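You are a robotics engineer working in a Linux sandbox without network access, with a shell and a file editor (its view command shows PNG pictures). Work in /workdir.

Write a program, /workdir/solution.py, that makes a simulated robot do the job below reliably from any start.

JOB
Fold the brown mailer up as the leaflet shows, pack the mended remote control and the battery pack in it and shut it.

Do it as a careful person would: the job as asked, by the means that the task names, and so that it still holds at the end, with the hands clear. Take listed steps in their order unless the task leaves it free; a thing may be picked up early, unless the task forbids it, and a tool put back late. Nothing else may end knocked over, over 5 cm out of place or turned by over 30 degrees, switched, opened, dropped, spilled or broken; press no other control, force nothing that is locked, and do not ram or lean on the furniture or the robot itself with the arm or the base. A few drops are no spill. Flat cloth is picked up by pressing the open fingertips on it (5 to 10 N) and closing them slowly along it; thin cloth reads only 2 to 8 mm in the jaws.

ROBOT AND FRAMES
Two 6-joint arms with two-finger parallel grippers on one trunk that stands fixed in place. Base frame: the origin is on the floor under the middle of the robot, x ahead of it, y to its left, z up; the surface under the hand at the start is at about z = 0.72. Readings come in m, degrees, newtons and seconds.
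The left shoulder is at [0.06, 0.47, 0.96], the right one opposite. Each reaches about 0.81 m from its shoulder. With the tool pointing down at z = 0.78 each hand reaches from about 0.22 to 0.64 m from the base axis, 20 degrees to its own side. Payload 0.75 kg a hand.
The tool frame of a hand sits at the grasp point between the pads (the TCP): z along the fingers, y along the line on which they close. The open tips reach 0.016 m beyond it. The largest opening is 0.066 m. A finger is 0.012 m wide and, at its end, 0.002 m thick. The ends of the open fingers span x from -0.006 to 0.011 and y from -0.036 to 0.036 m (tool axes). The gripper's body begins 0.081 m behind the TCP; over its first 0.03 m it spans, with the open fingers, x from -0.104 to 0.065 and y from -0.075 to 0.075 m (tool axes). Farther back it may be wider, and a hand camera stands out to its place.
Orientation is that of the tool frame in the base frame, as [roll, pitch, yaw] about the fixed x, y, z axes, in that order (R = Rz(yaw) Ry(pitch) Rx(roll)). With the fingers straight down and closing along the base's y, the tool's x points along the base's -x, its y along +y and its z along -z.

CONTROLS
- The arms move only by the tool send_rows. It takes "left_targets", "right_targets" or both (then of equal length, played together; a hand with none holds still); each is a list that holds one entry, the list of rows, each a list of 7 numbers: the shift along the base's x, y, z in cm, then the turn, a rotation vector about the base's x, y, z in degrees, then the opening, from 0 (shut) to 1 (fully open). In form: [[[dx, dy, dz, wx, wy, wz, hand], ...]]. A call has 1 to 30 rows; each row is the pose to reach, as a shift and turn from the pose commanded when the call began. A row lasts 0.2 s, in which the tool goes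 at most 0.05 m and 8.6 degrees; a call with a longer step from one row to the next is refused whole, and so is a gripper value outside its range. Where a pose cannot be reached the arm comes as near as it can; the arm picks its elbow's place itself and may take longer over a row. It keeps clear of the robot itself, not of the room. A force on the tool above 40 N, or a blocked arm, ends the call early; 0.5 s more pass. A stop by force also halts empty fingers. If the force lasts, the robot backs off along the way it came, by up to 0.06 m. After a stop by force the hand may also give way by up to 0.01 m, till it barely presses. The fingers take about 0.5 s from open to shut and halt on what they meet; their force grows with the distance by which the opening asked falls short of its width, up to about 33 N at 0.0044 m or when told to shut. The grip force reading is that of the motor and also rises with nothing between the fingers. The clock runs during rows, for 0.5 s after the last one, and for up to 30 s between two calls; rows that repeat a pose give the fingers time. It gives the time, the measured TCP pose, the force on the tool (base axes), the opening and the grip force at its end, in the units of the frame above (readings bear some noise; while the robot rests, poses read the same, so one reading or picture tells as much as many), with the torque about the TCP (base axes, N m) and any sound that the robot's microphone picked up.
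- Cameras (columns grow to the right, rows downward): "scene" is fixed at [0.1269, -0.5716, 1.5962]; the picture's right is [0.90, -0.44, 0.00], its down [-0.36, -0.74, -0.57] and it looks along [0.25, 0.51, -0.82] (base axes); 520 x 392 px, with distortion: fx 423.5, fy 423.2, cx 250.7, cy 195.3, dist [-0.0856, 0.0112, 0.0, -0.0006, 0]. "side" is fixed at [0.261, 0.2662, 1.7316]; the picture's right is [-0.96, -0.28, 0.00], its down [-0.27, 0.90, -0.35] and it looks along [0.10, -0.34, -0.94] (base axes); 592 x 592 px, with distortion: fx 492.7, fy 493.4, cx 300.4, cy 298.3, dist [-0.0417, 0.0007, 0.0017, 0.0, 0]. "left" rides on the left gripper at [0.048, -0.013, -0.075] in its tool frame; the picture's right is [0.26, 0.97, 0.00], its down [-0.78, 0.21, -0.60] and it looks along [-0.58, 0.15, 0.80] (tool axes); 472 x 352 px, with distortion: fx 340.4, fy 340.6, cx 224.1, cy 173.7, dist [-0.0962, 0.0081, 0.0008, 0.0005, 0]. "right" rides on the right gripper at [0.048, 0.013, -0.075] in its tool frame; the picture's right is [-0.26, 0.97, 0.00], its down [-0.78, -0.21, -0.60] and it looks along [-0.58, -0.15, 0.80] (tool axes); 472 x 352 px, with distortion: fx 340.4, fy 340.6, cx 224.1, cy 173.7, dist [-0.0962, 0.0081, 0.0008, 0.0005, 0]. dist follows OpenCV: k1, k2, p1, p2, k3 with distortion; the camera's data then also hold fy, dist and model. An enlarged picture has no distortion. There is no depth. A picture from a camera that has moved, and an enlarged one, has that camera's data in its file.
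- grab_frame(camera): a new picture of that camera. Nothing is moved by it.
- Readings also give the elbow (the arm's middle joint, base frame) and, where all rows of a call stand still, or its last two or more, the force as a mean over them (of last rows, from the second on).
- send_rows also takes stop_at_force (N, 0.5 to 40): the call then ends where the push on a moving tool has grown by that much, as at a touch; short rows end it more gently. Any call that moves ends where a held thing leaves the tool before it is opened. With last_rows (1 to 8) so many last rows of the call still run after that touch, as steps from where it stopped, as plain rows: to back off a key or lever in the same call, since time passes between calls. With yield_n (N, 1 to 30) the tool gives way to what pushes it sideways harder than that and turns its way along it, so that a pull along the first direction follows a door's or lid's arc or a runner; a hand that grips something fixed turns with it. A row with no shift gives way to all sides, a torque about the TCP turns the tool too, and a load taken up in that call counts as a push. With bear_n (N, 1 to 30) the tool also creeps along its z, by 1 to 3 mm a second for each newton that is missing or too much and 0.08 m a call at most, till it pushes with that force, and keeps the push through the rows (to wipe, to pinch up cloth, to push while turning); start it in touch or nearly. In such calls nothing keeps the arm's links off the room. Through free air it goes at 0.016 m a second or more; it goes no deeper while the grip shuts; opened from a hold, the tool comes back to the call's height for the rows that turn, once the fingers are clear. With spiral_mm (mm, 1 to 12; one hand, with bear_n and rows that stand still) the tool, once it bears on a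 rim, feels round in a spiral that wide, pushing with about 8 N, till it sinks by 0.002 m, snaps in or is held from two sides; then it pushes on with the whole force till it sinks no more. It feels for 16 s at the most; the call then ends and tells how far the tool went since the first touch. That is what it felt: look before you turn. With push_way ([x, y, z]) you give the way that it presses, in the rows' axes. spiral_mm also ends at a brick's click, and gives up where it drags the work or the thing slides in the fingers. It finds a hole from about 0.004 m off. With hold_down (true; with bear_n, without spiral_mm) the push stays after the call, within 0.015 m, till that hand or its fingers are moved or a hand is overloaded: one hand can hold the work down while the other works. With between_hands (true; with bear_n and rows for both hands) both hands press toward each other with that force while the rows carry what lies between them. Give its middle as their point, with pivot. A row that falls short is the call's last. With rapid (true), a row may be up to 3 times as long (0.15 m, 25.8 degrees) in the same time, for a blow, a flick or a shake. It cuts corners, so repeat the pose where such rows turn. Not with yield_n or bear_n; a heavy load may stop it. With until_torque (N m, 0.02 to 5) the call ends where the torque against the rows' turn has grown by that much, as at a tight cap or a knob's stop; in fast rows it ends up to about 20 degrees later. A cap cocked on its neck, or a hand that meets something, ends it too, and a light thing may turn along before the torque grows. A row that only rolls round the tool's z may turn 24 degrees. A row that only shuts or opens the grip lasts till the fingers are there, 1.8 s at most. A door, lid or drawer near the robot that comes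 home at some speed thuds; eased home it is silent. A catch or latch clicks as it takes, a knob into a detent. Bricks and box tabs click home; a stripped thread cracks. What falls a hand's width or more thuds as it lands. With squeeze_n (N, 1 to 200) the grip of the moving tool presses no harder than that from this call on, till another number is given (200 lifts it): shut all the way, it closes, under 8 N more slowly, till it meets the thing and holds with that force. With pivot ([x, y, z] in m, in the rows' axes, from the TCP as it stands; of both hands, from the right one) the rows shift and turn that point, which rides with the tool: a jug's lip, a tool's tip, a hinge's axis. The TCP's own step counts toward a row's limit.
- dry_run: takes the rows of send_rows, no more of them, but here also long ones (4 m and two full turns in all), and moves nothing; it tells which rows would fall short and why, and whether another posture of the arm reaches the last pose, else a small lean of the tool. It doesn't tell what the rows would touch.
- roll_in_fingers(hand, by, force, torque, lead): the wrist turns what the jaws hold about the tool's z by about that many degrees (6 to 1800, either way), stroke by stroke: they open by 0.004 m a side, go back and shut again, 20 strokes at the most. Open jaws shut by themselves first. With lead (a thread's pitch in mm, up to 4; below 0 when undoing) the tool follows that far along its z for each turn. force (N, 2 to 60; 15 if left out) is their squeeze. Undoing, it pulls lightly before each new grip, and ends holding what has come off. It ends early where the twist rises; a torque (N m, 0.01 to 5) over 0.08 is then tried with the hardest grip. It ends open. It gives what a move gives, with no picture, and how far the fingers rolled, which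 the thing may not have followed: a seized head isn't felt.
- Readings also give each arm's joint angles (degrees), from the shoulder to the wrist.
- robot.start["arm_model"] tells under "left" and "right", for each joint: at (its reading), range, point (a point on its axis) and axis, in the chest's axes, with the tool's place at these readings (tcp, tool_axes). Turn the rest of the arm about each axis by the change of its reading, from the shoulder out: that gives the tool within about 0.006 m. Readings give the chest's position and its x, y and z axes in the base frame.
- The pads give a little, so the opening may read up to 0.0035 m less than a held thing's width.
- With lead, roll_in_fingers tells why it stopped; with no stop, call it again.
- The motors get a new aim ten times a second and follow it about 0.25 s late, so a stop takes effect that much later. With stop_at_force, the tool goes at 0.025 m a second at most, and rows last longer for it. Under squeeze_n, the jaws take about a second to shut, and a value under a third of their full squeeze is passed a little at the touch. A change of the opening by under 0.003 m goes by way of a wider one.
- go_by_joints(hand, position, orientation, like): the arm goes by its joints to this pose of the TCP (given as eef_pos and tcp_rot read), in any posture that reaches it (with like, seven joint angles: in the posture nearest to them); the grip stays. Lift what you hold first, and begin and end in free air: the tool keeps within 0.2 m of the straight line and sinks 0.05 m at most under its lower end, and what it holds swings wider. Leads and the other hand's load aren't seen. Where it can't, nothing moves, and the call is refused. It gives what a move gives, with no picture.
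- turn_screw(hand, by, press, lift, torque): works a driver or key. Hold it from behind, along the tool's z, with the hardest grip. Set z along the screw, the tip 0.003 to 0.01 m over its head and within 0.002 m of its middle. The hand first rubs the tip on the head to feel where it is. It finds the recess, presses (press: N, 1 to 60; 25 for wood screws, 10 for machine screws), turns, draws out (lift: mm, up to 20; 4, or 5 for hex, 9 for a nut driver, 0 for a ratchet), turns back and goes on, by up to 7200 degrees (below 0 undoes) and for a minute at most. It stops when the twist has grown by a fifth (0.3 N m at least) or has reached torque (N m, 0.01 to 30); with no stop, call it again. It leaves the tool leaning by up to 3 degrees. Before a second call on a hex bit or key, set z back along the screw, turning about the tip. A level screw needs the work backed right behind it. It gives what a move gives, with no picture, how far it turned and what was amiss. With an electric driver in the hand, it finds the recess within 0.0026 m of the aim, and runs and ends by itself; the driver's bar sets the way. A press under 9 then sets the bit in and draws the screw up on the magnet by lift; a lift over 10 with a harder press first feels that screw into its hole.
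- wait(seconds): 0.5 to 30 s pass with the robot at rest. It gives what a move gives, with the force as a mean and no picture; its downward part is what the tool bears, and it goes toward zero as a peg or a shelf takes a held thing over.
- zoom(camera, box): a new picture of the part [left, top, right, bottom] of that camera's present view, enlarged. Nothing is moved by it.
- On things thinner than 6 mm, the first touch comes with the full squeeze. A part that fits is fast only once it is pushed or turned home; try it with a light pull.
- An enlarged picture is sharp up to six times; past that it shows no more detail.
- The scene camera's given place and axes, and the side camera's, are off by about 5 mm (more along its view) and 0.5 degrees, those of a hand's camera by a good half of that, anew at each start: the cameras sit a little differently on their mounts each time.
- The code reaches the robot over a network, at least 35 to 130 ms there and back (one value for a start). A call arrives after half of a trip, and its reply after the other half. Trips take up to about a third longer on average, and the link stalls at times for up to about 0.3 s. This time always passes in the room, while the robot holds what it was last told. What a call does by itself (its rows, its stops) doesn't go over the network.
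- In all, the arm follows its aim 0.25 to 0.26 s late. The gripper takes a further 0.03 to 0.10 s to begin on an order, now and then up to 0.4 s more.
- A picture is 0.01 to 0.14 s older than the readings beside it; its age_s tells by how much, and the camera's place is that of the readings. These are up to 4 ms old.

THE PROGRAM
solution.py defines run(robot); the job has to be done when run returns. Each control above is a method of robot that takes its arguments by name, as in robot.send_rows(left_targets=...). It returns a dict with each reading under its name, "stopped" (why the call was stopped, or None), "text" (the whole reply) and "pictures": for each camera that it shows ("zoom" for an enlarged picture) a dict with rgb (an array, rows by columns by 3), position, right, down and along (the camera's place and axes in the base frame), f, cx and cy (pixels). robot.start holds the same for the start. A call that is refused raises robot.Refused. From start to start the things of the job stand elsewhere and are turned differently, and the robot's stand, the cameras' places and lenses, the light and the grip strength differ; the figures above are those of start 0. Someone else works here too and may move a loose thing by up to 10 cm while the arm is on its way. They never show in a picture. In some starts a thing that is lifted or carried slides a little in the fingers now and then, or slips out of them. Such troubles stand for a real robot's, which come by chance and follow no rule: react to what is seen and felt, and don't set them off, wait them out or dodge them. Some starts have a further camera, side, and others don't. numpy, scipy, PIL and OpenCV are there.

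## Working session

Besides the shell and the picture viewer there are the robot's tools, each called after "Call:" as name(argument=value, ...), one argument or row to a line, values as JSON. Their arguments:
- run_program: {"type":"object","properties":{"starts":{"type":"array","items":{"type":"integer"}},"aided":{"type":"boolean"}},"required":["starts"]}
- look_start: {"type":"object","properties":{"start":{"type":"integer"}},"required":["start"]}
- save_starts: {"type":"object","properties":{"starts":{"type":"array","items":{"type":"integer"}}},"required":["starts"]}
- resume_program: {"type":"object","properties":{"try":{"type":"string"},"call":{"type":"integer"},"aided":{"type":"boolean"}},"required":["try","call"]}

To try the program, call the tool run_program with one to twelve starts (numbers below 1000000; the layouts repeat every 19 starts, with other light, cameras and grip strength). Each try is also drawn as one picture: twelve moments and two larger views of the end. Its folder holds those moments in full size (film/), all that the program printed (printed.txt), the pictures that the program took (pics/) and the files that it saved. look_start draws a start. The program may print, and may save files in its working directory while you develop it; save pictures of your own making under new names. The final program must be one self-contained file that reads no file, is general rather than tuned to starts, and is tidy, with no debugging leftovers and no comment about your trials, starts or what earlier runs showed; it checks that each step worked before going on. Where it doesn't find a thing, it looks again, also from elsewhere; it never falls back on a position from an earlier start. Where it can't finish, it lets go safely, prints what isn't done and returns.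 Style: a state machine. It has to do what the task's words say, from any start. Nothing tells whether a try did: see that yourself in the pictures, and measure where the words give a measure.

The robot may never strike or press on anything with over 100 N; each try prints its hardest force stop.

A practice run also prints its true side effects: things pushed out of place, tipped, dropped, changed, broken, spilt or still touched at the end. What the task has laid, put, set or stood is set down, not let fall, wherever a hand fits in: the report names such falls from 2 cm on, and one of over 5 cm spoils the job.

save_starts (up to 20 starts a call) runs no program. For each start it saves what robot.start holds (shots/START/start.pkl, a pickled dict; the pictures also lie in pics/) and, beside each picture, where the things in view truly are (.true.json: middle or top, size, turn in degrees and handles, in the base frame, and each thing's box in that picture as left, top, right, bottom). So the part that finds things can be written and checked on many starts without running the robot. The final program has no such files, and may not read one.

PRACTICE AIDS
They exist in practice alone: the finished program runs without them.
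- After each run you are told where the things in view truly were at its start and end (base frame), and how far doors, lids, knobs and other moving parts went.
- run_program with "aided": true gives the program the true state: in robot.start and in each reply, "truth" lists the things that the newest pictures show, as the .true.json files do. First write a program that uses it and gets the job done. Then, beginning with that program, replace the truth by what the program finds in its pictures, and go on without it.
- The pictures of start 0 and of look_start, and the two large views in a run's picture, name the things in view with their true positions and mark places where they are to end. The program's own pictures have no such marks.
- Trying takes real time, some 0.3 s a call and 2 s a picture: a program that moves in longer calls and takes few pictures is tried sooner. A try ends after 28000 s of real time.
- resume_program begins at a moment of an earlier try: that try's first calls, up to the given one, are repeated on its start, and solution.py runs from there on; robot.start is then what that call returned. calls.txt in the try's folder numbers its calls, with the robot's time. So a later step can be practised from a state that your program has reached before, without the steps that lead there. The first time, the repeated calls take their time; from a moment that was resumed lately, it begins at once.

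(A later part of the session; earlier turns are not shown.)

```bash
cd /workdir && cat src/d_see.py && cat dev/lid.py
```

```text
# ---------------------------------------------------------------- seeing
# Lengths are millimetres in the base frame here.

CALIBRATION_SPREAD = np.r_[0.03, 0.015, 0.015, 0.06, 0.03, 0.06, [0.003] * 3, [0.007] * 3, [0.003] * 3, [0.005] * 3]
FINGER = np.array([(x, y, z) for z, xs, ys in ((18, (-7, 12), (-1.5, 5)), (-45, (-30, 32), (3, 40)))
                   for x in xs for y in ys], float)

SWING = {"front": (0, 105), "back": (0, 105), "lid": (-15, 96), "flap": (-15, 115), "outer": (0, 96), "top": (0, 105),
         "inner": (-6, 120)}


def sample(image, points):
    return cv2.remap(image, np.ascontiguousarray(points, np.float32), None, cv2.INTER_LINEAR)


class View:
    """One picture: which pixels show card and which the bare table, and where its camera was."""

    def __init__(self, picture, arm=None):
        self.arm, self.slip = arm, np.zeros(6)
        self.focal = np.array([picture["f"], picture.get("fy", picture["f"])])
        self.centre = np.array([picture["cx"], picture["cy"]])
        self.eye = axes, place = camera_pose(picture)
        if arm:
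            self.eye, R = arm.eye, axes @ arm.eye[0].T
            self.q = arm.solve(place - R @ (arm.eye[1] + TIP), R, arm.q)
        self.locate()
        lens = np.array([[self.focal[0], 0, self.centre[0]], [0, self.focal[1], self.centre[1]], [0, 0, 1]])
        self.rgb = cv2.undistort(picture["rgb"], lens, np.array(picture.get("dist", [0] * 5), float))
        self.classify()

    def locate(self):
        axes, place = self.eye
        if self.arm:
            tip, R = self.arm.pose(self.q)
            axes, place = R @ axes @ spin(self.arm.mount[3:]), tip + R @ (place + self.arm.mount[:3])
        self.axes, self.place = spin(self.slip[3:]) @ axes, place * 1000 + self.slip[:3]

    def project(self, points):
        seen = (points - self.place) @ self.axes
        depth = np.maximum(seen[..., 2], 15)
        return np.stack([self.centre[k] + self.focal[k] * seen[..., k] / depth for k in (0, 1)], -1)

    def rays(self, pixels):
        """Directions through pixels, of depth one."""
        flat = (np.asarray(pixels, float) - self.centre) / self.focal
        return np.concatenate([flat, np.ones_like(flat[..., :1])], -1) @ self.axes.T

    def classify(self):
        colour = cv2.GaussianBlur(self.rgb.astype(np.float32), (0, 0), 0.6) + 4
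        red, green, blue = np.moveaxis(np.log(colour), 2, 0)
        free = np.pad(np.ones(np.subtract(red.shape, 4), np.uint8), 2)
        if self.arm:
            for side in (1, -1):
                finger = (FINGER + Y * self.arm.opening * 500) * [1, side, 1] / 1000 - TIP - self.eye[1]
                seen = finger @ self.eye[0]
                corners = self.centre + self.focal * seen[:, :2] / np.maximum(seen[:, 2:], 0.005)
                cv2.fillConvexPoly(free, cv2.convexHull(corners.astype(np.int32)), 0)
        self.free, free = free.astype(np.float32), free > 0
        light, warmth = colour[..., 1], red - (green + blue) / 2
        bright = free & (light > 0.55 * np.percentile(light[free], 90))
        warmth -= np.percentile(warmth[bright], 10)
        bare = bright & (warmth < 0.12)
        light, yellowness = light / np.median(light[bare]), green - blue - np.median((green - blue)[bare])
        yellow = free & ((yellowness > 0.3 + 1.3 * (red - green)) | (yellowness > 0.22) & (light > 1.1))
        patch = cv2.connectedComponents((yellow | free & (light > 1.27)).astype(np.uint8))[1]
        glossy = (np.bincount(patch.ravel(), yellow.ravel()) > 0.05 * np.bincount(patch.ravel()))[patch]
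        dark = free & (warmth < 0.22) & (light < 0.6)
        self.card = (free & ~yellow & (warmth > 0.22) & (light > 0.08)).astype(np.float32)
        self.table = (free & (warmth < 0.22) & (light > (0.17 if self.arm else 0.36))).astype(np.float32)
        self.warmth = np.clip(warmth, 0, 0.42)
        self.slope = np.dstack([cv2.Sobel(green, -1, 1, 0), cv2.Sobel(green, -1, 0, 1)]) / 8
        self.votes = {"card": self.card - self.table}
        self.tones = {"yellow": 2 * red - blue, "dark": -red}
        for name, mask in (("yellow", glossy), ("dark", dark)):
            closed = cv2.morphologyEx(mask.astype(np.float32), cv2.MORPH_CLOSE, np.ones((9, 9)))
            self.votes[name] = (2 * closed - 1) * self.free

    def poll(self, votes, solids):
        """Sum of the votes that these convex solids cover."""
        mask = np.zeros(votes.shape, np.uint8)
        for corners in (self.project(np.asarray(solids)) * 16).astype(np.int32):
            cv2.fillConvexPoly(mask, cv2.convexHull(corners), 1, cv2.LINE_8, 4)
        return float(np.vdot(votes, mask))

    def depth(self, frames, pixels):
        """Depth of the mailer along the rays through these pixels; infinite where they miss it."""
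        corners, (u, v) = self.project(solids_of(frames)), pixels.T
        low, high = corners.min(1), corners.max(1)
        panel, k = np.nonzero((u > low[:, :1]) & (u < high[:, :1]) & (v > low[:, 1:]) & (v < high[:, 1:]))
        start = np.einsum("ki,kij->kj", self.place - frames[1], frames[0])[panel].T
        rays = (self.rays(pixels) @ frames[0])[panel, k].T
        nearest = np.full(len(pixels), np.inf)
        for face in (0, CARD):
            depth = (face - start[2]) / (rays[2] + 1e-12)
            column, row = ((start[:2] + rays[:2] * depth) * 2 + 600.5).clip(0, 1199).astype(int)
            hit = (BLANK[row, column] == panel) & (depth > 0)
            np.minimum.at(nearest, k[hit], depth[hit])
        return nearest

    def contours(self, frames, stride=1):
        """The rim points in sight: places, panels, pixels, normals, and whether the table lies behind them."""
        panel, cut = RIM_PANEL[::stride], RIM_CUT[::stride]
        turns = frames[0][panel]
        middle = np.einsum("nij,nj->ni", turns, RIM[::stride]) + frames[1][panel]
        outward, up = np.einsum("nij,nj->ni", turns, RIM_NORMAL[::stride]), turns[:, :, 2]
        sight = self.place - middle
        facing, cut_shows = np.einsum("ni,ni->n", up, sight), np.einsum("ni,ni->n", outward, sight) > 0
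        edge = middle + up * (np.sign(facing) * np.where(cut_shows, -CARD / 2, CARD / 2))[:, None]
        pixels = self.project(edge)
        along = self.project(edge + np.cross(up, outward)) - pixels
        length = np.hypot(*along.T) + 1e-9
        normals = along[:, ::-1] * [1, -1] / length[:, None]
        normals *= np.sign(np.einsum("ni,ni->n", self.project(edge + outward) - pixels, normals))[:, None]
        depth = -sight @ self.axes[:, 2]
        shown = (depth > 30) & (sample(self.free, pixels[None])[0] > 0.9) & (length * depth > 0.3 * self.focal[0])
        before, behind = np.full((2, len(shown)), np.inf)
        depths = self.depth(frames, np.r_[pixels[shown], (pixels + 2.5 * normals)[shown]])
        before[shown], behind[shown] = depths.reshape(2, -1)
        clear = np.isinf(behind)
        shown &= (before > depth - 7) & (clear | (cut & (behind > depth + 12)))
        edge = np.where((cut_shows & ~clear)[:, None], middle, edge)[shown]
        return edge, panel[shown], self.project(edge), normals[shown], clear[shown]

    def strength(self, pixels, normals, clear, offsets):
        """How much like the mailer's rim the picture looks at these offsets from the points."""
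        line = (pixels[:, None] + normals[:, None] * offsets[None, :, None]).astype(np.float32)
        step = np.repeat(normals[:, None], len(offsets), 1).astype(np.float32)
        inside = sample(self.card, line - 2.5 * step)
        against_table = (sample(self.warmth, line - step) - sample(self.warmth, line + step)) / 0.25
        against_card = sum(weight * np.abs(np.einsum("nki,ni->nk", sample(self.slope, line + shift * step), normals))
                           for shift, weight in ((-1.2, 0.3), (0, 0.4), (1.2, 0.3))) / 0.08
        return inside * np.where(clear[:, None], against_table * sample(self.table, line + 2.5 * step),
                                 against_card * sample(self.card, line + 3 * step))

    def matches(self, frames, reach):
        """Rim points with the pixels where they are seen, their normals and their weights."""
        points, panel, pixels, normals, clear = self.contours(frames)
        if not len(points):
            return points, panel, pixels, normals, np.zeros(0)
        offsets = np.arange(-reach - 1, reach + 1.1, 0.5)
        strength = self.strength(pixels, normals, clear, offsets)
        best = (strength * np.exp(-0.5 * (offsets / reach) ** 2)).argmax(1).clip(1, len(offsets) - 2)
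        before, peak, after = (strength[np.arange(len(best)), best + k] for k in (-1, 0, 1))
        found = offsets[best] + 0.25 * np.clip((before - after) / np.minimum(before - 2 * peak + after, -1e-6), -1, 1)
        weights = (peak > 0.45) * np.where(clear, 1.0, 0.3)
        return points, panel, pixels + normals * found[:, None], normals, weights

    def calibration_slopes(self):
        """How the camera shifts and turns with each figure of its arm's calibration."""
        axes, place, columns = self.axes, self.place, []
        for figures in (self.arm.offsets, self.arm.stand, self.arm.mount):
            for k in range(6):
                figures[k] += 1e-5
                self.locate()
                columns.append(np.r_[self.place - place, log_turn(self.axes @ axes.T)] / 1e-5)
                figures[k] -= 1e-5
        self.locate()
        return np.array(columns).T


def fit(mailer, views, spread, slip, reaches, arms=()):
    """Bring the model's rims onto those in the pictures.

    spread tells how far the mailer's state may be off, slip how far each camera may be (mm, radians).
    The given arms are calibrated on the way. Returns the uncertainty left in the state.
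    """
    start, count = mailer.state.copy(), len(mailer.state)
    first_view = count + 18 * len(arms)
    prior = np.r_[spread, np.tile(CALIBRATION_SPREAD, len(arms)), np.tile(np.repeat(slip, 3), len(views))] ** -2.0
    for reach in reaches:
        found = [view.matches(mailer.frames(), reach) for view in views]
        frames, scale = mailer.frames(), max(0.8, reach / 3)
        away = np.concatenate([mailer.state - start, *[np.r_[a.offsets, a.stand, a.mount] for a in arms],
                               *[view.slip for view in views]])
        axes = np.einsum("kij,kj->ki", frames[0], CREASE)
        hinges = np.einsum("kij,kj->ki", frames[0], HINGE) + frames[1]
        rows, errors, weights = [], [], []
        for number, (view, (points, panel, targets, normals, weight)) in enumerate(zip(views, found)):
            pixels = view.project(points)
            pull = np.stack([((view.project(points + 0.1 * axis) - pixels) * normals).sum(1) / 0.1
                             for axis in (X, Y, Z)], 1)
            camera = -np.hstack([pull, np.cross(points - view.place, pull)])
            slopes = np.zeros((len(points), len(prior)))
            slopes[:, :2] = pull[:, :2]
            swing = np.cross(axes, points[:, None] - hinges)
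            slopes[:, 2:count] = np.radians((swing * pull[:, None]).sum(2)) * CARRIED[panel]
            slopes[:, first_view + 6 * number:][:, :6] = camera
            if view.arm in arms:
                slopes[:, count + 18 * arms.index(view.arm):][:, :18] = camera @ view.calibration_slopes()
            rows.append(slopes)
            errors.append(((targets - pixels) * normals).sum(1))
            weights.append(weight)
        slopes, errors, weights = np.vstack(rows), np.concatenate(errors), np.concatenate(weights)
        change = np.zeros(len(prior))
        for softness in (2.0, 1.3, 1.0):
            left = (errors - slopes @ change) / (scale * softness)
            trust = weights / (1 + left ** 2) ** 2 / (1.5 * scale) ** 2
            normal = slopes.T @ (slopes * trust[:, None]) + np.diag(prior)
            change = np.linalg.solve(normal, slopes.T @ (trust * errors) - prior * away)
        mailer.state += change[:count]
        for arm, figures in zip(arms, change[count:first_view].reshape(-1, 3, 6)):
            arm.offsets, arm.stand, arm.mount = np.array([arm.offsets, arm.stand, arm.mount]) + figures
        for view, figures in zip(views, change[first_view:].reshape(-1, 6)):
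            view.slip += figures
            view.locate()
    return np.sqrt(np.diag(np.linalg.inv(normal)))[:count]


def climb(thing, views, figures, steps):
    """Shift the given figures of the state, in ever finer steps, for as long as the model covers the thing better."""
    best = thing.cover(views)
    for step in steps:
        better = True
        while better:
            better = False
            for k in figures:
                for change in (step, -step) if k < 2 else (step / 2, -step / 2):
                    thing.state[k] += change
                    score = thing.cover(views)
                    if score > best + 1:
                        best, better = score, True
                        break
                    thing.state[k] -= change
    return best


def search(thing, views, places, yaws):
    """Find a thing near the best of these places and turns."""
    tried = []
    for place in places:
        for yaw in yaws:
            thing.state[:3] = *place, yaw
            tried.append((thing.cover(views), *place, yaw))
    results = []
    for _, *thing.state[:3] in sorted(tried, reverse=True)[:8]:
        results.append((climb(thing, views, (0, 1, 2), (16, 8, 4, 2, 1)), *thing.state[:3]))
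    thing.state[:3] = max(results)[1:]


def grid(xs, ys):
    return [(x, y) for x in xs for y in ys]


def rim_marks(mailer, views, stride=1):
    """For each rim point in sight, how well an edge shows there, from 0 to 1."""
    frames, marks = mailer.frames(), [np.zeros(0)]
    for view in views:
        _, _, pixels, normals, clear = view.contours(frames, stride)
        if len(pixels):
            marks.append(view.strength(pixels, normals, clear, np.arange(-1.5, 1.6, 0.75)).max(1).clip(0, 1))
    return np.concatenate(marks)


def likeness(mailer, views, stride=1):
    return mailer.cover(views) + 12 * stride * (rim_marks(mailer, views, stride) - 0.5).sum()


def tucked_in(mailer, crease):
    """The angle of a crease that lies hidden in a locked side wall or under the shut lid, else None."""
    name, side = (crease, 0) if isinstance(crease, str) else crease
    if name in ("top", "inner", "front ear", "back ear") and mailer["outer", side] > 80:
        return {"top": 81, "inner": 98}.get(name, 90)
    if name in ("wing", "flap") and mailer["lid"] > 72:
        return 90


def scan(mailer, views, crease):
    """Try a crease at all angles and keep the one that looks best; tell whether that changed it much."""
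    start, scores = mailer[crease], []
    if tucked_in(mailer, crease):
        mailer[crease] = tucked_in(mailer, crease)
        return False
    low, high = SWING.get(crease if isinstance(crease, str) else crease[0], (-45, 125))
    for angle in [start, *np.arange(low, high, 3.0)]:
        mailer[crease] = angle
        scores.append((likeness(mailer, views, 2) - 0.3 * abs(angle - start), angle))
    mailer[crease] = max(scores)[1]
    return abs(mailer[crease] - start) > 4


def measure(mailer, views, creases, earlier):
    """Update the mailer's state from pictures, and tell whether the model then agrees with them.

    The named creases may stand at any angle. The search begins at the expected angles, at the earlier ones,
    and at those of a side wall that has sprung out.
    """
    results, starts = [], [mailer.state.copy(), np.r_[mailer.state[:3], earlier[3:]]][:1 + bool(creases)]
    for side in (1, -1):
        if ("outer", side) in creases:
            starts.append(mailer.state.copy())
            starts[-1][[figure((name, side)) for name in SIDE_CREASES]] = 52
    for mailer.state in starts:
        for _ in range(3):
            spread = np.r_[10, 10, 3, [0.1 if tucked_in(mailer, name) else 8 if name in creases else 2
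                                       for name in NAMES[1:]]]
            climb(mailer, views, (0, 1, 2), (8, 4, 2))
            fit(mailer, views, spread, (0.6, 0.0015), (6, 4, 2))
            if not any([scan(mailer, views, crease) for crease in creases]):
                break
        fit(mailer, views, spread, (0.6, 0.0015), (3, 2, 2))
        results.append((likeness(mailer, views), mailer.state.tolist()))
    mailer.state = np.array(max(results)[1])
    marks = rim_marks(mailer, views)
    mailer.q = len(marks), np.mean(marks > 0.45)
    return len(marks) > 50 * len(views) and np.mean(marks > 0.45) > (0.64 if len(views) > 1 else 0.5)


def spot(item, views):
    """Find an item in pictures, lying flat or on its edge; tell how clearly it is there, up to 1."""
    plan = np.dstack(np.meshgrid(np.arange(170, 680, 3.0), np.arange(-640, 500, 3.0)))
    around, found = np.dstack(np.meshgrid(*[np.arange(-81, 82, 3.0)] * 2)), []
    for item.size in item.postures:
        tops = np.dstack([plan, np.full(plan.shape[:2], TABLE * 1000 + item.size[2])])
        votes = sum(sample(view.votes[item.colour], view.project(tops)) for view in views)
        best = []
        for yaw in range(0, 180, 10):
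            outside = (np.abs(around @ turn(Z, yaw)[:2, :2]) - np.divide(item.size[:2], 2)).max(2)
            scores = cv2.filter2D(votes, -1, 2.0 * (outside < 0) - (outside < 12))
            best.append((scores.max(), *plan.reshape(-1, 2)[scores.argmax()], yaw))
        for _, *item.state[:] in sorted(best, reverse=True)[:3]:
            climb(item, views, (0, 1, 2), (8, 4, 2, 1))
            found.append((item.showing(views) - 0.1 * item.postures.index(item.size), item.cover(views),
                          item.size, [*item.state]))
    item.size, item.state[:] = max(found)[2:]
    return item.showing(views)
import sys,json,glob
exec(open('/workdir/dev/ld.py').read())
from PIL import Image
TR={64:175.9,73:178.0,58:179.7,57:182.3,59:182.3,60:182.3,63:182.3,66:182.3,70:182.3,72:182.3,75:182.3,74:182.3}
PL={64:(344,-5,-89),73:(360,0,-91),58:(362,8,-92),57:(363,4,-88),59:(366,-2,-89),60:(370,-1,-88),63:(378,-1,-90),66:(359,-1,-87),70:(367,0,-89),72:(376,-1,-86),75:(370,0,-88),74:(370,50,-89)}
def getviews(run,s,sl=slice(-2,None)):
    Dd='/workdir/runs/%03d_start%d'%(run,s); S=pickle.load(open(Dd+'/mark99.pkl','rb')); arms={}; vs=[]
    for n,a in S['arms'].items(): arms[n]=Arm.__new__(Arm); arms[n].__dict__.update(a)
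    for f in sorted(glob.glob(Dd+'/pics/*.png'))[sl]:
        p=json.load(open(f[:-4]+'.json')); p['rgb']=np.array(Image.open(f).convert('RGB')); vs.append(View(p,arms[f.split('_')[-1][:-4]]))
    return vs
def shutm(s):
    m=Mailer(366,50*(s==74),-90); m.state[3:]=90
    for q in (1,-1): m['top',q]=81; m['inner',q]=98
    m['front']=88; e=mk(m.state); e['lid']=8; e['flap']=52; e['back']=85; return m,e.state
if __name__=='__main__':
  ims=[]
  for s in TR:
    vs=getviews(100,s); m,e=shutm(s); ok=measure(m,vs,['lid',*LID_FLAPS],e)
    print(s,ok,np.round(m.q,2),(m.state[:3]-PL[s]).round(1),'back %.1f lid %.1f sum err %.1f'%(m['back'],m['lid'],m['back']+m['lid']-TR[s]),'front %.0f'%m['front'])
    if s in (74,64,63):
        for v in vs:
            im=v.rgb.copy(); im[v.card>0]=im[v.card>0]*0.7+np.array([70,0,70]); 
            for p,c in zip(*v.contours(m.frames())[2::2]): cv2.circle(im,tuple(int(x) for x in p),1,(0,255,0) if c else (0,0,255),-1)
            ims.append(im[60:,:,::-1])
  grid_im(ims,2,'/workdir/view/lid.png')
```

```bash
cd /workdir && cat src/e_hands.py
```

```text
# ---------------------------------------------------------------- what the hands do

FORCE_LIMIT = 37
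LOOKOUTS = {"left": (vec(240, -20, 290), stance(0, 88, 0)), "right": (vec(230, -80, 290), stance(-18, 86, 0))}
LOW_LOOKOUTS = {"left": (vec(240, 0, 110), stance(0, 66, 0)), "right": (vec(220, -60, 110), stance(-20, 66, 0))}
SURVEY = [((210, -90, 140), (50, 100, 90)), ((250, 90, 150), (-10, 20, -135)), ((140, -110, 220), (50, 20, 135)),
          ((230, -100, 220), (-20, 30, 90)), ((210, 20, 130), (30, 30, 45)), ((160, 80, 120), (-10, 110, -90)),
          ((130, -100, 220), (-40, 60, -90))]
VANTAGES = [(460, -340, 180), (430, -470, 160), (450, -210, 180), (560, -420, 165), (590, -260, 190), (470, -50, 185),
            (570, 310, 0), (450, 440, 15), (450, 210, 0)]


class Hands:
    """The moves that fold the mailer. Each leaves the hands free and notes the angles that it should have made."""

    def __init__(self, robot):
        self.robot, self.body = robot, Body(robot)
        self.left, self.right = self.arms = self.body.left, self.body.right
        self.play, self.go = self.body.play, self.body.go
        self.bench = Place(350, 0, -90)     # the middle of the room that both hands work in
        self.mailer = Mailer(*self.bench.state)
        self.last_seen, self.views = self.mailer.state.copy(), []

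    def way(self, arm):
        return Stroke(arm, self.mailer)

    def other(self, arm):
        return self.left if arm is self.right else self.right

    def far_and_near(self):
        return self.arms[::-1] if self.bench.state[1] > 20 else self.arms

    def hand_for(self, y):
        return self.left if y > self.bench.state[1] + 20 else self.right

    def room(self, arm, point, axes):
        return arm.room(*self.way(arm).world(point, axes))

    def picture(self, arm=None):
        """A new picture from a hand's camera, or from the scene camera."""
        camera = arm.name if arm else "scene"
        return View(self.robot.grab_frame(camera=camera)["pictures"][camera], arm)

    def stand_back(self, *arms, lookouts=LOOKOUTS):
        self.play(*[Stroke(arm, self.bench).fly(*lookouts[arm.name], 1).stay(2) for arm in arms])
        for arm in arms:
            self.body.regain(arm)

    def look(self, *creases, arm=None, lookouts=LOOKOUTS):
        """See where the mailer is and how it is folded; the named creases may have changed much."""
        arms = [arm] if arm else self.arms
        self.stand_back(*arms, lookouts=lookouts)
        views = [self.picture(arm) for arm in arms]
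        expected = self.mailer.state.copy()
        if not measure(self.mailer, views, creases, self.last_seen):
            views.append(self.picture())
            self.mailer.state = expected.copy()
            search(self.mailer, views, grid(range(250, 501, 40), range(-200, 201, 40)), range(-170, 0, 20))
            if not measure(self.mailer, views, NAMES[1:], self.last_seen):
                self.mailer.state = expected
                raise Trouble("the mailer is not seen clearly")
        self.last_seen, self.views = self.mailer.state.copy(), views[:2]

    def survey(self):
        """Find the flat blank, and calibrate both arms by pictures of it from many sides."""
        self.mailer.state[3:] = 0
        for arm in self.arms:
            arm.offsets, arm.stand, arm.mount = np.zeros((3, 6))
        self.stand_back(*self.arms)
        scene = self.picture()
        search(self.mailer, [scene], grid(range(240, 441, 50), range(-150, 301, 50)), range(-180, 180, 20))
        self.bench.state[1] = np.clip(self.mailer.state[1] - 130, self.bench.state[1], 50)
        views = [self.picture(arm) for arm in self.arms]
        for point, angles in SURVEY:
            self.play(*[Stroke(arm, self.bench).fly(vec(*point), stance(*angles)).stay(2) for arm in self.arms])
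            views += [self.picture(arm) for arm in self.arms]
        spread = np.r_[15, 15, 2, [0.01] * (len(NAMES) - 1)]
        fit(self.mailer, views, spread, (0.3, 0.001), (45, 35, 25, 15, 8, 4, 2, 2), self.arms)
        return views

    def press(self, arm, point, force):
        """Set the fingertips down and press, less hard where the reading nears the robot's limit."""
        self.play(self.way(arm).move(point, step=4).move(push=-0.5 * force * Z))
        spare = 0.7 * (FORCE_LIMIT - np.linalg.norm(arm.force))
        self.play(self.way(arm).move(push=-min(force, 0.5 * force + spare) * Z))

    def hold(self, arm, point, axes, press, grip=0, meanwhile=()):
        """Hold the mailer down with the fingertips."""
        point = point + heel(axes) + CARD * Z
        self.go(self.way(arm).fly(point + 80 * Z, axes, grip).move(point + 8 * Z), *meanwhile, within=0.003)
        self.press(arm, point, press)

    def hold_side(self, arm, meanwhile=()):
        self.hold(arm, vec(154, 0, 0), stance(0, 46, 0), 18, 1, meanwhile)

    def hold_top(self, arm, meanwhile=()):
        """Press on the narrow top of a locked side wall, clear of the lid; aim farther in if the fingers slip off."""
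        for x in (90.5, 88, 85.5):
            point = vec(x, -30, 69.5)
            self.go(self.way(arm).fly(point + vec(45, 0, 45), stance(0, 28, 0), 0.6).move(point + 8 * Z), *meanwhile)
            self.play(self.way(arm).move(point, step=4).move(push=vec(-3, 0, -14)).stay(3))
            if self.way(arm).miss[2] > -3.5:
                return
            self.play(self.leaving(arm))
            meanwhile = ()
        raise Trouble("the %s hand finds no hold on the side wall" % arm.name)

    def lifting(self, arm):
        return self.way(arm).ease().shift(0, 0, 6).shift(20, 0, 80)

    def leaving(self, arm):
        return self.way(arm).ease().shift(2, 0, 6).shift(70, 0, 60)

    def clamp(self, arm, x, press):
        """Hold the tray by its front wall. The hand comes from the front, and so stays under a folded tuck flap."""
        point = on_wall(-1, self.mailer["front"] + 2, x, 46, 0)
        self.go(self.way(arm).fly(point + vec(45, -30, 70), stance(0, 58, 0), 0.45).move(point + vec(20, -22, 34))
                .move(point + vec(13, 0, 27)).stay().move(point))
        self.play(self.way(arm).move(grip=0).stay(2).move(push=-press * Z), squeeze_n=200)

    def unclamp(self, arm):
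        self.play(self.way(arm).ease().shift(0, 0, 1, grip=0.5).stay(2).shift(12, 0, 27).shift(8, -22, 8)
                  .shift(15, -8, 30).shift(60, 0, 15))

    def slide(self, goal, side):
        """Drag the mailer to a place and toward a turn, with a fingertip on each side."""
        way, (point, axes, press), flat = goal - self.mailer.state[:3], side, side is FLAT_SIDE
        way[2], out = np.clip(way[2], -40, 40), -unit(press)
        sledge = Place(*self.mailer.state[:2], goal[2] - way[2] / 2 if flat else self.mailer.state[2])
        self.go(*[Stroke(arm, sledge).fly(point + 25 * out + 30 * Z, axes, 0).move(point + 8 * out)
                  for arm in self.arms], within=0.002)
        strokes = [Stroke(arm, sledge).move(point, step=4).move(push=press).stay(2) for arm in self.arms]
        count = int(max(np.linalg.norm(way[:2]) / 10, abs(way[2]) / 3)) + 1
        for _ in range(count):
            sledge.state += way / count
            for stroke in strokes:
                stroke.move(point, axes, push=press + (2.8 if flat else 0.4) * unit(point - stroke.point))
            in_step(*strokes)
        self.play(*[stroke.stay(2).ease().shift(*6 * out).shift(40, 0, 60) for stroke in strokes])
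        self.mailer.state[:3] += way

    def drag(self, goal):
        """Bring the flat blank in from afar under the fingertips of one hand."""
        arm = self.hand_for(self.mailer.state[1])
        self.hold(arm, vec(0, 40, 0), stance(0, 88, 90), 6)
        shift = np.r_[goal[:2] - self.mailer.state[:2], 0] / 1000
        stroke = self.way(arm).to(push=2.6 * unit(shift) - 6 * Z).by(shift, step=0.01)
        self.play(stroke.stay(3).ease().shift(0, 0, 15).shift(20, 0, 80))
        self.mailer.state[:2] = goal[:2]

    def tow(self, goal):
        """Draw the tray to a place and turn by its front wall."""
        axes = stance(0, 58, 0)
        arm = max(self.arms, key=lambda arm: self.room(arm, on_wall(-1, 88, 20, 46, 0), axes))
        self.clamp(arm, 20, 1)
        stroke, way = self.way(arm), goal - self.mailer.state[:3]
        point, count = stroke.point, int(max(np.linalg.norm(way[:2]) / 10, abs(way[2]) / 3)) + 1
        for _ in range(count):
            self.mailer.state[:3] += way / count
            stroke.move(point, axes)
        self.play(stroke.stay(2))
        self.body.settle(arm, within=0.002)
        self.unclamp(arm)

    def nip(self, arm, pinch, tilt, press=24, meanwhile=()):
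        """Set a pinch on the card and close it; tell the width that it holds."""
        point, axes = pinch.pose(tilt, 0, 66)
        self.go(self.way(arm).fly(point + 40 * Z, axes, 1).move(point + 7 * Z), *meanwhile, within=0.0007)
        self.play(self.way(arm).move(point, step=4).move(push=-press * Z))
        self.play(self.way(arm).move(*pinch.pose(tilt, 0, 62), 60 / 66).stay()
                  .move(*pinch.pose(tilt, 0, 60), 45 / 66).stay(2), squeeze_n=14)
        return arm.opening * 1000

    def unnip(self, arm, pinch, tilt, angle, width):
        point, axes = pinch.pose(tilt, angle, width)
        across = axes[:, 1] * np.sign(axes[:, 1] @ pinch.across)
        stroke = self.way(arm).move(point - across * (33 - arm.opening * 500), axes, 1, -4 * Z).stay().ease()
        stroke.shift(*(10 * Z - 3 * pinch.across)).shift(*(50 * Z - 10 * pinch.across - 10 * X * pinch.askew))
        self.play(stroke, squeeze_n=200)

    def pinch_up(self, arm, pinch, tilt, top, squeezes):
        """Break a crease of the flat card, so that a finger fits under the panel beyond it."""
        width = self.nip(arm, pinch, tilt)
        if width < 54:
            return self.unnip(arm, pinch, tilt, 0, width)
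        for angles, squeeze in zip(((1.5, 3.5, 6, 9, 14, 20, 26), np.linspace(32, top, 4)), squeezes):
            stroke = self.way(arm)
            for angle in angles:
                stroke.move(*pinch.pose(tilt, angle, width), degrees=8)
            self.play(stroke, squeeze_n=squeeze)
        self.unnip(arm, pinch, tilt, top, width)

    def raise_back(self, tilt):
        """One hand lifts the back a little; the other slips astride the flap and swings lid and back wall up."""
        helper, arm = self.far_and_near()
        point, axes, grip = lid_fork(5.5)
        ready = self.way(arm).fly(point + vec(45, 0, 50), axes, grip).move(point + 34 * X)
        width = self.nip(helper, BACK_PINCH, tilt, 22, [ready])
        lift = self.way(helper)
        for angle in (2, 5, 8, 11):
            lift.move(*BACK_PINCH.pose(tilt, angle, width))
        under = self.way(arm).stay(5).move(point, step=17)
        self.play(lift, under.move(*lid_fork(9), degrees=10).move(*lid_fork(13), degrees=10), squeeze_n=13)
        self.unnip(helper, BACK_PINCH, tilt, 11, width)
        floor = vec(-25, max(-14, 300 - self.mailer.state[0]), -3)
        self.hold(helper, floor, stance(10, 48, -90 if helper is self.left else -118), 17)
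        stroke = self.way(arm)
        for angle in range(16, 101, 6):
            stroke.move(*lid_fork(angle), 1.5 * bending(angle, -10, 95) * wall_normal(1, angle), degrees=12)
        for angle in (90, 80, 70, 61, 52, 44):
            stroke.move(*lid_fork(angle), 1.2 * bending(angle, 44, 100) * wall_normal(1, angle), degrees=15)
        self.play(stroke.shift(50, 0, 0, grip=0.6).shift(40, -10, 10))
        self.play(self.lifting(helper).shift(130, 0, 20))
        self.mailer["back"], self.mailer["lid"] = 37, 3

    def fold_front(self):
        """Fold the front wall far over and keep it there a while, so that it springs back to upright."""
        left, right = self.arms
        start = max(10, self.mailer["front"])

        def bend(stroke, angles, rest, full):
            for angle in angles:
                s, c = sincos(angle)
                stroke.move(*front_fork(angle), 5.5 * bending(angle, rest, full) * wall_normal(-1, angle)
                            + 3 * max(0, c) * vec(0, c, -s))
            return stroke

        point, axes, grip = front_fork(start)
        point = np.maximum(point - 6 * Y, vec(-np.inf, -np.inf, 8))
        holder = stance(15, 58, 30)
        self.hold(left, vec(22, 0 if start < 40 else 28, 0), holder, 16, 0,
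                  [self.way(right).fly(point + vec(60, 0, 60), axes, grip)])
        self.go(self.way(right).move(point), within=0.0015)
        stroke = self.way(right).move(*front_fork(start), 3 * Y)
        if start < 40:
            bend(stroke, np.linspace(start + 5, 100, 12), start, 45)
            self.play(bend(stroke, (85, 70, 55), 48, 100).move(front_fork(48)[0] - 4 * Y, push=0 * Z))
            aside = vec(18, 28, 5.5)
            self.play(self.way(left).ease().shift(0, 0, 8).move(aside + 8 * Z).stay()
                      .move(aside, step=4).move(push=-15 * Z))
            stroke, start = self.way(right), 48
        self.play(bend(stroke, np.linspace(start, 150, 13), start, 100).move(push=vec(0, 2.9, -9.6)).stay(2))
        self.body.wait(9)
        stroke = bend(self.way(right), np.linspace(144, 90, 6), 88, 150)
        self.play(stroke.shift(0, -10, 0, push=0 * Z).shift(20, 0, 50).shift(80, 0, 30))
        self.play(self.lifting(left).move(vec(156, 0, 120)))
        self.mailer["front"] = 86

    def fold_back(self, top, seconds):
        """Swing the lid over and keep it there a while, so that the back wall springs back to upright."""
        holder, arm = self.far_and_near()
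        start = self.mailer["back"] + 0.6 * self.mailer["lid"]
        point, axes, _ = lid_fork(start)
        point = point - 4 * wall_normal(1, start)
        self.hold_side(holder, [self.way(arm).fly(vec(220, 100, 190), axes, 0.6)])
        self.go(self.way(arm).move(point + 45 * X), within=0.0015)
        swing = self.way(arm).move(point, step=15)
        for angle in np.linspace(start + 8, top, 15):
            swing.move(*lid_fork(angle), 1.7 * bending(angle, start, 110) * wall_normal(1, angle), degrees=15)
        self.play(swing)
        self.body.wait(seconds)
        swing = self.way(arm)
        for angle in np.linspace(top - 9, 90, 8):
            swing.move(*lid_fork(angle), 1.3 * bending(angle, 88, 150) * wall_normal(1, angle), degrees=15)
        self.play(swing.shift(50, 0, 0, grip=0.8).shift(70, 0, 0))
        self.play(self.lifting(holder))
        self.mailer["back"], self.mailer["lid"] = 84, 10

    def overbend(self, arm, touch, push, start, top, seconds=7):
        """Push a flap far round, keep it there, and let it come back to a right angle."""
        stroke = self.way(arm)
        for angle in np.linspace(start, top, int((top - start) / 8) + 2):
            stroke.move(*touch(angle), push(angle, start), degrees=15)
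        self.play(stroke)
        self.body.wait(seconds)
        stroke = self.way(arm)
        for angle in np.linspace(top - 12, 76, 6):
            stroke.move(*touch(angle), push(angle, 86), degrees=15)
        self.play(stroke.shift(35, 0, 15))

    def fold_ear(self, arm, end):
        ear = ("back ear" if end > 0 else "front ear", -arm.side)
        start = np.clip(self.mailer[ear] - 6, -20, 68)
        point, axes, _ = ear_touch(end, start - 10)
        self.go(self.way(arm).fly(point + vec(50, 5 * end, 45), axes, 0).move(point + vec(25, 0, 4)).move(point),
                within=0.002)
        self.overbend(arm, partial(ear_touch, end), partial(ear_push, end), start, 147 + 2 * end)
        self.mailer[ear] = 88

    def right_front(self, arm):
        """Push the front wall just past upright, so that it rests nearer to it."""
        def astride(angle, width):
            s, c = sincos(angle)
            return on_wall(-1, angle, 25, 49, 1.5) + Y * (width / 2 - max(0, 12 * c / s)), stance(0, 58, 0), width / 66

        start = min(self.mailer["front"], 84)
        point, axes, grip = astride(start - 8, 44)
        self.go(self.way(arm).fly(point + vec(30, 0, 70), axes, grip).move(point), within=0.002)
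        stroke = self.way(arm)
        for angle in np.linspace(start, 95, 6):
            stroke.move(*astride(angle, 30), 2 * Y)
        self.play(stroke.stay(12).move(*astride(75, 36), 0 * Z).shift(25, 0, 60).move(vec(170, -10, 110)))
        self.mailer["front"] = 85

    def right_back(self, arm):
        """Push the back wall just past upright."""
        start = min(self.mailer["back"], 84)
        point, behind = on_wall(1, start - 6, 78, 42, 8), vec(200, 110, 75)
        self.go(self.way(arm).fly(behind, stance(26, 30, -80), 0).move(point + vec(50, 22, 15)).move(point),
                within=0.002)
        stroke = self.way(arm)
        for angle in np.linspace(start, 96, 4):
            stroke.move(on_wall(1, angle, 78, 42, 6), push=-2 * Y)
        self.play(stroke.stay(12).move(point, push=0 * Z).move(point + vec(50, 22, 15)).move(behind))
        self.mailer["back"] = 85

    def raise_side(self, arm):
        """Push a side wall up and over from beneath its rim."""
        x, z = SIDE_RAISE[0][:2]
        self.go(self.way(arm).fly(vec(x + 24, -6, z + 50), stance(-9, 46, 0), 0).move(vec(x + 14, -6, z + 0.5)))
        stroke = self.way(arm)
        for x, z, push_x, push_z in SIDE_RAISE:
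            stroke.move(vec(x, -6, z), stance(-9, min(52, 45 + z / 4), 0), push=vec(push_x, 0, push_z), step=10)
        self.play(stroke)
        self.body.wait(4)
        self.play(self.way(arm).move(vec(72, -6, 88), push=0 * Z).move(vec(110, -6, 96)).move(vec(175, -6, 100)))
        self.mailer["outer", -arm.side] = self.mailer["top", -arm.side] = 50

    def roll_side(self, arm):
        """Roll the inner wall over the ears and down between the jaws, and press its tabs home."""
        clicks = self.body.clicks
        sprung = sum(self.mailer[crease, -arm.side] for crease in SIDE_CREASES) > 120
        table = SIDE_REROLL if sprung else SIDE_ROLL
        point, axes, *_ = side_roll(table, 0)
        self.go(self.way(arm).fly(point + 40 * X, axes, 1))
        for first in (0, 0.5):
            stroke = self.way(arm)
            for share in np.linspace(first, first + 0.5, 21):
                stroke.move(*side_roll(table, share), step=14)
            self.play(stroke)
        self.play(self.way(arm).shift(0, 0, -0.5, grip=0).stay(3))
        point, axes, *_ = side_roll(table, 1)
        for squeeze, lean, push in SIDE_ROCKING:
            self.play(self.way(arm).move(point - 1.5 * Z, turn(Y, -lean) @ axes, push=-push * Z, degrees=4).stay(4),
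                      squeeze_n=squeeze)
            if self.body.clicks >= clicks + 2:
                break
        self.play(self.way(arm).move(point - 4 * X, axes, 0.33, 0 * Z).stay().shift(-4, 0, 55, grip=0.5)
                  .shift(50, 0, 30), squeeze_n=200)
        for crease, angle in zip(SIDE_CREASES, (90, 81, 98)):
            self.mailer[crease, -arm.side] = angle

    def press_side(self, arm):
        """Press on the top of a side wall whose tabs have not gone home."""
        self.hold(arm, vec(92, -18, 62), turn(X, 10) @ stance(0, 82, 0), 18)
        self.body.wait(1)
        self.play(self.lifting(arm))

    def inside(self, item):
        return (np.abs(self.mailer.within(item.solid() / 1000))[:, :2] < (95, 64)).all()

    def in_the_way(self, item):
        """Tell whether the last pictures show the item where the mailer is to be folded."""
        return any(spot(item, [view]) > 0.85
                   and abs(item.state[1] - self.bench.state[1]) < (270 if item.state[0] < 530 else 175)
                   for view in self.views)

    def find(self, item):
        """Look for an item from above, from one place after another."""
        for place in sorted(VANTAGES, key=lambda place: np.linalg.norm(place[:2] - item.state[:2] - (40, 0))):
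            arm = self.hand_for(place[1])
            self.play(Stroke(arm, Place(*place)).fly(vec(20, 0, 285), stance(0, 60, 180), 1).stay(2))
            if spot(item, [self.picture(arm)]) > (0.6 if self.inside(item) else 0.85):
                return
            self.stand_back(arm)
        raise Trouble("the %s is not seen" % item.name)

    def face(self, arm, item, grasp):
        """Of an item's two ends, count that one as its head from which the hand reaches it; tell how well it does."""
        usual, choices = near_turn(item.state[2], grasp.yaw), []
        for item.state[2], enough in ((usual, 8), (usual + 180, 6)):
            rooms = [arm.room(*Stroke(arm, item).world(point, grasp.axes)) for point in (grasp.point, grasp.lookout)]
            choices.append((min(enough, *rooms), item.state[2]))
        room, item.state[2] = max(choices)
        return room

    def pick(self, arm, item, grasp):
        """Look at an item closely and take it; tell whether it is in the hand."""
        for _ in range(3):
            self.face(arm, item, grasp)
            expected = item.state.copy()
            self.play(Stroke(arm, item).fly(grasp.lookout, grasp.axes, 1).stay(2))
            if spot(item, [self.picture(arm)]) < 0.85:
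                item.state = expected
                return False
            item.state[2] = near_turn(item.state[2], expected[2])
            if np.abs(item.state - expected).max() < 15:
                break
        self.go(Stroke(arm, item).move(grasp.point + (item.size[2] + 10) * Z, grasp.axes))
        views, expected = [self.picture(arm)], item.state.copy()
        climb(item, views, (0, 1, 2), (4, 2))
        still_there = item.showing(views, 0.3) > 0.7 and np.abs(item.state - expected).max() < 9
        item.state = expected
        if still_there:
            self.play(Stroke(arm, item).move(grasp.point, step=5).stay(), stop_at_force=12)
            self.play(Stroke(arm, item).move(grip=0).stay(2), squeeze_n=20)
            if abs(arm.opening * 1000 + 1 - item.size[grasp.across]) < 4:
                self.body.carrier = arm
                return True
        self.play(Stroke(arm, item).shift(0, 0, 1, grip=1).stay(2).shift(0, 0, 100), squeeze_n=200)
        return False

    def releasing(self, arm):
        """The start of a stroke that lets go of an item which has been set down."""
        self.body.carrier = None
        return self.way(arm).shift(0, 0, 0.5, grip=min(1, (arm.opening + 0.007) / FULL_OPENING), push=0 * Z).stay(2)

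    def set_aside(self, arm, item, grasp, place):
        """Carry what the hand holds by its sides to a place on the table, low all the way, and set it down."""
        point, axes = grasp.point, grasp.axes
        item.state[:] = place
        self.go(Stroke(arm, item).shift(0, 0, 20, step=10).fly(point + 20 * Z, axes), within=0.002)
        self.play(Stroke(arm, item).move(point, step=3).move(push=-2 * Z))
        self.play(self.releasing(arm).shift(0, 0, 80), squeeze_n=200)

    def put(self, arm, item, grasp, goal, above):
        """Carry what the hand holds into the tray, low all the way, and lower it to its goal from that far above."""
        point, axes, width = grasp.point + goal + 3.5 * Z, grasp.axes, arm.opening
        y = (point + above)[1] + 4
        beside = self.way(arm).shift(0, 0, 30, step=12).fly(vec(310, y, 40), axes).move(vec(245, y, 40))
        self.go(beside.move(vec(190, y, 88)).move(point + above + vec(0, -8, 10)).move(point + above))
        if abs(arm.opening - width) > 0.004:
            raise Slip("the %s has left the hand" % item.name)
        self.play(self.way(arm).move(point + 0.15 * above, step=10).move(point, step=3).move(push=-2 * Z))
        self.play(self.releasing(arm).move(point + above, step=12).shift(0, -15, 30).move(vec(170, -40, 150)),
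                  squeeze_n=200)
        item.state[:] = *(self.mailer.origin * 1000 + self.mailer.axes @ goal)[:2], self.mailer.state[2]

    def fold_flap(self, arm):
        """Take the tuck flap between the fingers and roll it over."""
        back, start = self.mailer["back"] + 0.65 * self.mailer["lid"], self.mailer["flap"]
        point, axes, grip = flap_fork(back, start, 0, 44)
        self.go(self.way(arm).fly(point + 90 * X, axes, grip).move(point))
        stroke = self.way(arm).move(*flap_fork(back, start, 8, 10)).move(*flap_fork(back, start, 24, 10), degrees=8)
        for angle in np.linspace(start + 8, 114, 14):
            stroke.move(*flap_fork(back, angle, 26, 10), degrees=9)
        self.play(stroke.stay(8))
        stroke = self.way(arm)
        for angle, lead, width in ((112, 22, 16), (100, 14, 22), (85, 7, 26), (70, 0, 30), (58, 0, 34)):
            stroke.move(*flap_fork(back, angle, lead, width), degrees=12)
        self.play(stroke.shift(70, 0, 0).shift(50, -10, 0))
        self.mailer["flap"] = 58

    def fold_wing(self, arm):
        """Push a lid wing in."""
        wing = ("wing", -arm.side)
        start = np.clip(self.mailer[wing] - 5, -40, 15)
        touch = partial(wing_touch, self.mailer["back"], self.mailer["lid"])
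        point, axes, _ = touch(start - 12)
        self.go(self.way(arm).fly(point + vec(65, 12, 10), axes, 0).move(point), within=0.002)
        self.overbend(arm, touch, wing_push, start, 136, 2)
        self.mailer[wing], self.mailer["lid"] = 72, 1

    def pinch_wing(self, arm):
        """Pinch a lid wing against the lid, so that it springs back to a little more than a right angle."""
        touch = partial(wing_pinch, self.mailer["lid"])
        point, axes, grip = touch(52)
        self.go(self.way(arm).fly(point + vec(45, -10, 5), axes, grip).move(point), within=0.002)
        self.overbend(arm, touch, wing_squeeze, 70, 158)
        self.play(self.way(arm).move(vec(210, 20, 160)))
        self.mailer["wing", -arm.side] = 93

    def lower_lid(self, arm, back, start, flap):
        """Curl the flap and bring it down behind the front wall; tell whether the lid came down freely."""
        stroke, curled, push = self.way(arm), max(36, start + 3), vec(0, 2.6, -3.2)
        for share in np.linspace(0, 1, 16):
            lid, curl = start + (curled - start) * share, np.interp(share, [0.2, 1], [flap, 118])
            stroke.move(*lid_span(np.interp(share, [0, 0.3], [back, 88]), lid, curl),
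                        min(1, 3 * share) * (push - vec(0, 3.5, 2) * (1 - share)), degrees=8)
        self.play(stroke)
        for lids in np.linspace(curled, 70, 12).reshape(3, -1):
            push[1] = np.clip(push[1] - 0.15 * (stroke.miss[1] + 2), 0, 5)
            stroke = self.way(arm)
            for lid in lids:
                stroke.move(*lid_span(88, lid, np.interp(lid, [62, 70], [118, 113])), push, degrees=8)
            self.play(stroke)
            if stroke.miss[2] > 9:
                return False
        stroke = self.way(arm)
        for lid, width in ((71, 38), (73, 50), (75, 66), (78, 66)):
            stroke.move(*lid_span(88, lid, width=width), -4 * Z, degrees=8)
        self.play(stroke)
        return stroke.miss[2] < 9

    def shut_lid(self):
        """Bring the lid down with one finger while the other tucks the flap in, and press it home."""
        holder, arm = self.arms if self.mailer.state[2] > self.bench.state[2] else self.arms[::-1]
        back, start, flap = (self.mailer[crease] for crease in ("back", "lid", "flap"))
        point, axes, _ = lid_span(back, start, flap)
        point = point - 12 * wall_normal(1, back + start + flap / 2)
        self.hold_top(holder, [self.way(arm).fly(point + vec(145, 12, 10), axes, 1)])
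        self.go(self.way(arm).move(point), within=0.0015)
        if not self.lower_lid(arm, back, start, flap):
            self.play(self.way(arm).shift(6, 0, 14, push=0 * Z).shift(10, 0, 12, grip=1)
                      .shift(30, 10, 40).shift(90, 0, 20))
            self.mailer["back"], self.mailer["lid"], self.mailer["flap"] = 90, 30, 70
            return self.play(self.leaving(holder))
        self.play(self.leaving(holder))
        stroke = self.way(arm)
        for lid in np.linspace(81, 91, 4):
            stroke.move(*lid_span(89, lid), -np.interp(lid, [76, 90], [5, 10]) * Z)
        self.play(stroke.stay(2).move(push=-13 * Z).stay(2))
        self.body.wait(8)
        self.play(self.way(arm).ease().shift(10, -8, 25).shift(80, 0, 60))
        for crease in ("back", "lid", "flap", ("wing", 1), ("wing", -1)):
            self.mailer[crease] = 90

    def press_lid(self):
        """Press on a lid whose flap is tucked in, but not all the way."""
        self.hold(self.right, vec(0, -30, 62), stance(0, 70, 0), 13)
        self.body.wait(8)
        self.play(self.lifting(self.right))

    def set_down(self):
        """Lower what a hand still carries until it rests on something."""
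        arm, self.body.carrier = self.body.carrier, None
        self.play(Way(arm).stay(4))
        way = Way(arm)
        if arm.opening > 0.01:
            with suppress(Trouble):
                self.play(way.by((TABLE + 0.008 - way.tip[2]) * Z, step=0.005), stop_at_force=12)

    def let_go(self):
        """Loosen both hands and draw them back the way the fingers point."""
        if self.body.carrier:
            self.set_down()
        for arm in self.arms:
            way = Way(arm).to(push=np.zeros(3)).by(0.001 * Z, grip=min(1, arm.opening / FULL_OPENING + 0.25)).stay(2)
            if way.tip[2] < TABLE + 0.27:
                way.by(-0.06 * way.R[:, 2]).by(vec(0, 0.04 * arm.side, 0.04))
            self.play(way, squeeze_n=200)
```

```bash
cd /workdir && cat dev/final.py dev/mk2.py; cat dev/x_shut.py /tmp/shut1.py; cat runs/100_start64/printed.txt; sed -n 318,400p runs/100_start64/calls.txt | cut -c1-220
```

```text
import glob,re
s=''.join(open(f).read() for f in sorted(glob.glob('/workdir/src/[a-z]_*.py')))
s,n=re.subn(r'\n +(mailer|self)\.q = len\(.*','',s); assert n==2
compile(s,'solution.py','exec'); open('/workdir/solution.py','w').write(s)
for i,l in enumerate(s.split('\n'),1):
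    if len(l)>120 or l!=l.rstrip(): print(i,len(l),l[:70])
print(len(s.split('\n')),'lines')
import sys,glob,base64,pickle,re
# mk2.py [TRUST=1] [STOP_AT='x'] [NOTES=[..]] [FROM='run/mark'] [EXTRA='file']
o=dict(TRUST=0,STOP_AT=None,NOTES=[],FROM=None,EXTRA=None)
for a in sys.argv[1:]: k,v=a.split('=',1); o[k]=v.split(',') if k=='NOTES' else int(v) if k=='TRUST' else v
src=''.join(open(f).read() for f in sorted(glob.glob('/workdir/src/[a-y]_*.py'))); st=''
if o['FROM']:
    r,st,k=o['FROM'].split('/'); D='/workdir/runs/%03d_start%s'%(int(r),st); raw=open(D+'/mark%02d.pkl'%int(k),'rb').read(); st=base64.b64encode(raw).decode(); S=pickle.loads(raw)
    print(D.split('/')[-1],S['state'],'clock',S['clock'],[l.strip()[:40] for l in open(D+'/calls.txt') if l.split()[0].isdigit() and abs(int(l.split()[0])-S['calls'])<=1],'call',S['calls'])
s=src+'\nSTATE=%r\n'%st+''.join('%s=%r\n'%(k,o[k]) for k in ('TRUST','STOP_AT','NOTES'))+open('/workdir/dev/h.py').read()+(open(o['EXTRA']).read() if o['EXTRA'] else '')
compile(s,'solution.py','exec'); open('/workdir/solution.py','w').write(s)
def note(job,arm,tag=''):
    tr,known=truth(job.mailer.state); F=job.mailer.axes; m=Mailer(0,0,0); m.state[:]=tr
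    tip=on_lid(m['back'],m['lid'],0,114,m['flap'],54.7)[1:]
    d=tr[:3]-job.mailer.state[:3]; d[:2]=(np.r_[d[:2],0]@F)[:2]; o=job.other(arm)
    print('  ',tag[-8:],arm.name[0],arm.miss()@F*1000,'F',(arm.force@F).round(),'op %.0f'%(arm.opening*1000),'| o',o.miss()@F*1000,(o.force@F).round(),'box',d,' '.join('%s=%.0f%s'%(short(n)[:2],m[n],'' if known[figure(n)] else '?') for n in ('back','lid','flap',('wing',1),('wing',-1))),'tip',tip.round())
def pieces(job,stroke,n):
    rows=stroke.rows
    for k in range(0,len(rows),n):
        stroke.rows=rows[k:k+n]; job.play(stroke)
@fin
def run(robot):
    job=adopt(robot,'shut'); job.attempts['shut the lid']=3; job.tabs=Counter(left=2,right=2); job.run('shut')
    job.picture(job.right); note(job,job.right,'end'); job.body.wait(20); job.picture(job.right); note(job,job.right,'20s')
The mailer is folded, packed and shut.
318 713.6 s send_rows
319 715.1 s send_rows
320 718.1 s send_rows
321 721.4 s send_rows
322 721.5 s grab_frame
323 721.7 s grab_frame
324 731.6 s send_rows
325 732.6 s send_rows
326 733.4 s send_rows
327 734.4 s send_rows
328 736.3 s send_rows
329 738.1 s send_rows
330 738.9 s send_rows
331 739.8 s send_rows
332 740.6 s send_rows
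333 744.5 s send_rows
334 746.5 s send_rows
335 747.5 s send_rows
336 748.3 s go_by_joints
337 749.5 s go_by_joints
338 750.3 s send_rows
339 751.3 s send_rows
340 753.8 s send_rows
341 755.6 s send_rows
342 759.5 s send_rows
343 760.3 s go_by_joints
344 760.5 s grab_frame
345 760.6 s grab_frame
346 768.2 s send_rows
347 769.1 s send_rows
348 769.9 s send_rows
349 771.7 s send_rows
350 773.6 s send_rows
351 774.4 s send_rows
352 775.2 s send_rows
353 776.1 s send_rows
354 780.5 s send_rows
355 782.7 s send_rows
356 784.7 s send_rows
357 786.6 s send_rows
358 787.5 s send_rows
359 789.2 s go_by_joints
360 790.1 s send_rows
361 791.5 s send_rows
362 793.4 s send_rows
363 795.8 s send_rows
364 804.4 s wait
365 806.6 s send_rows
366 810.0 s send_rows
367 810.9 s go_by_joints
368 811.0 s grab_frame
369 811.2 s grab_frame
370 814.2 s send_rows
```

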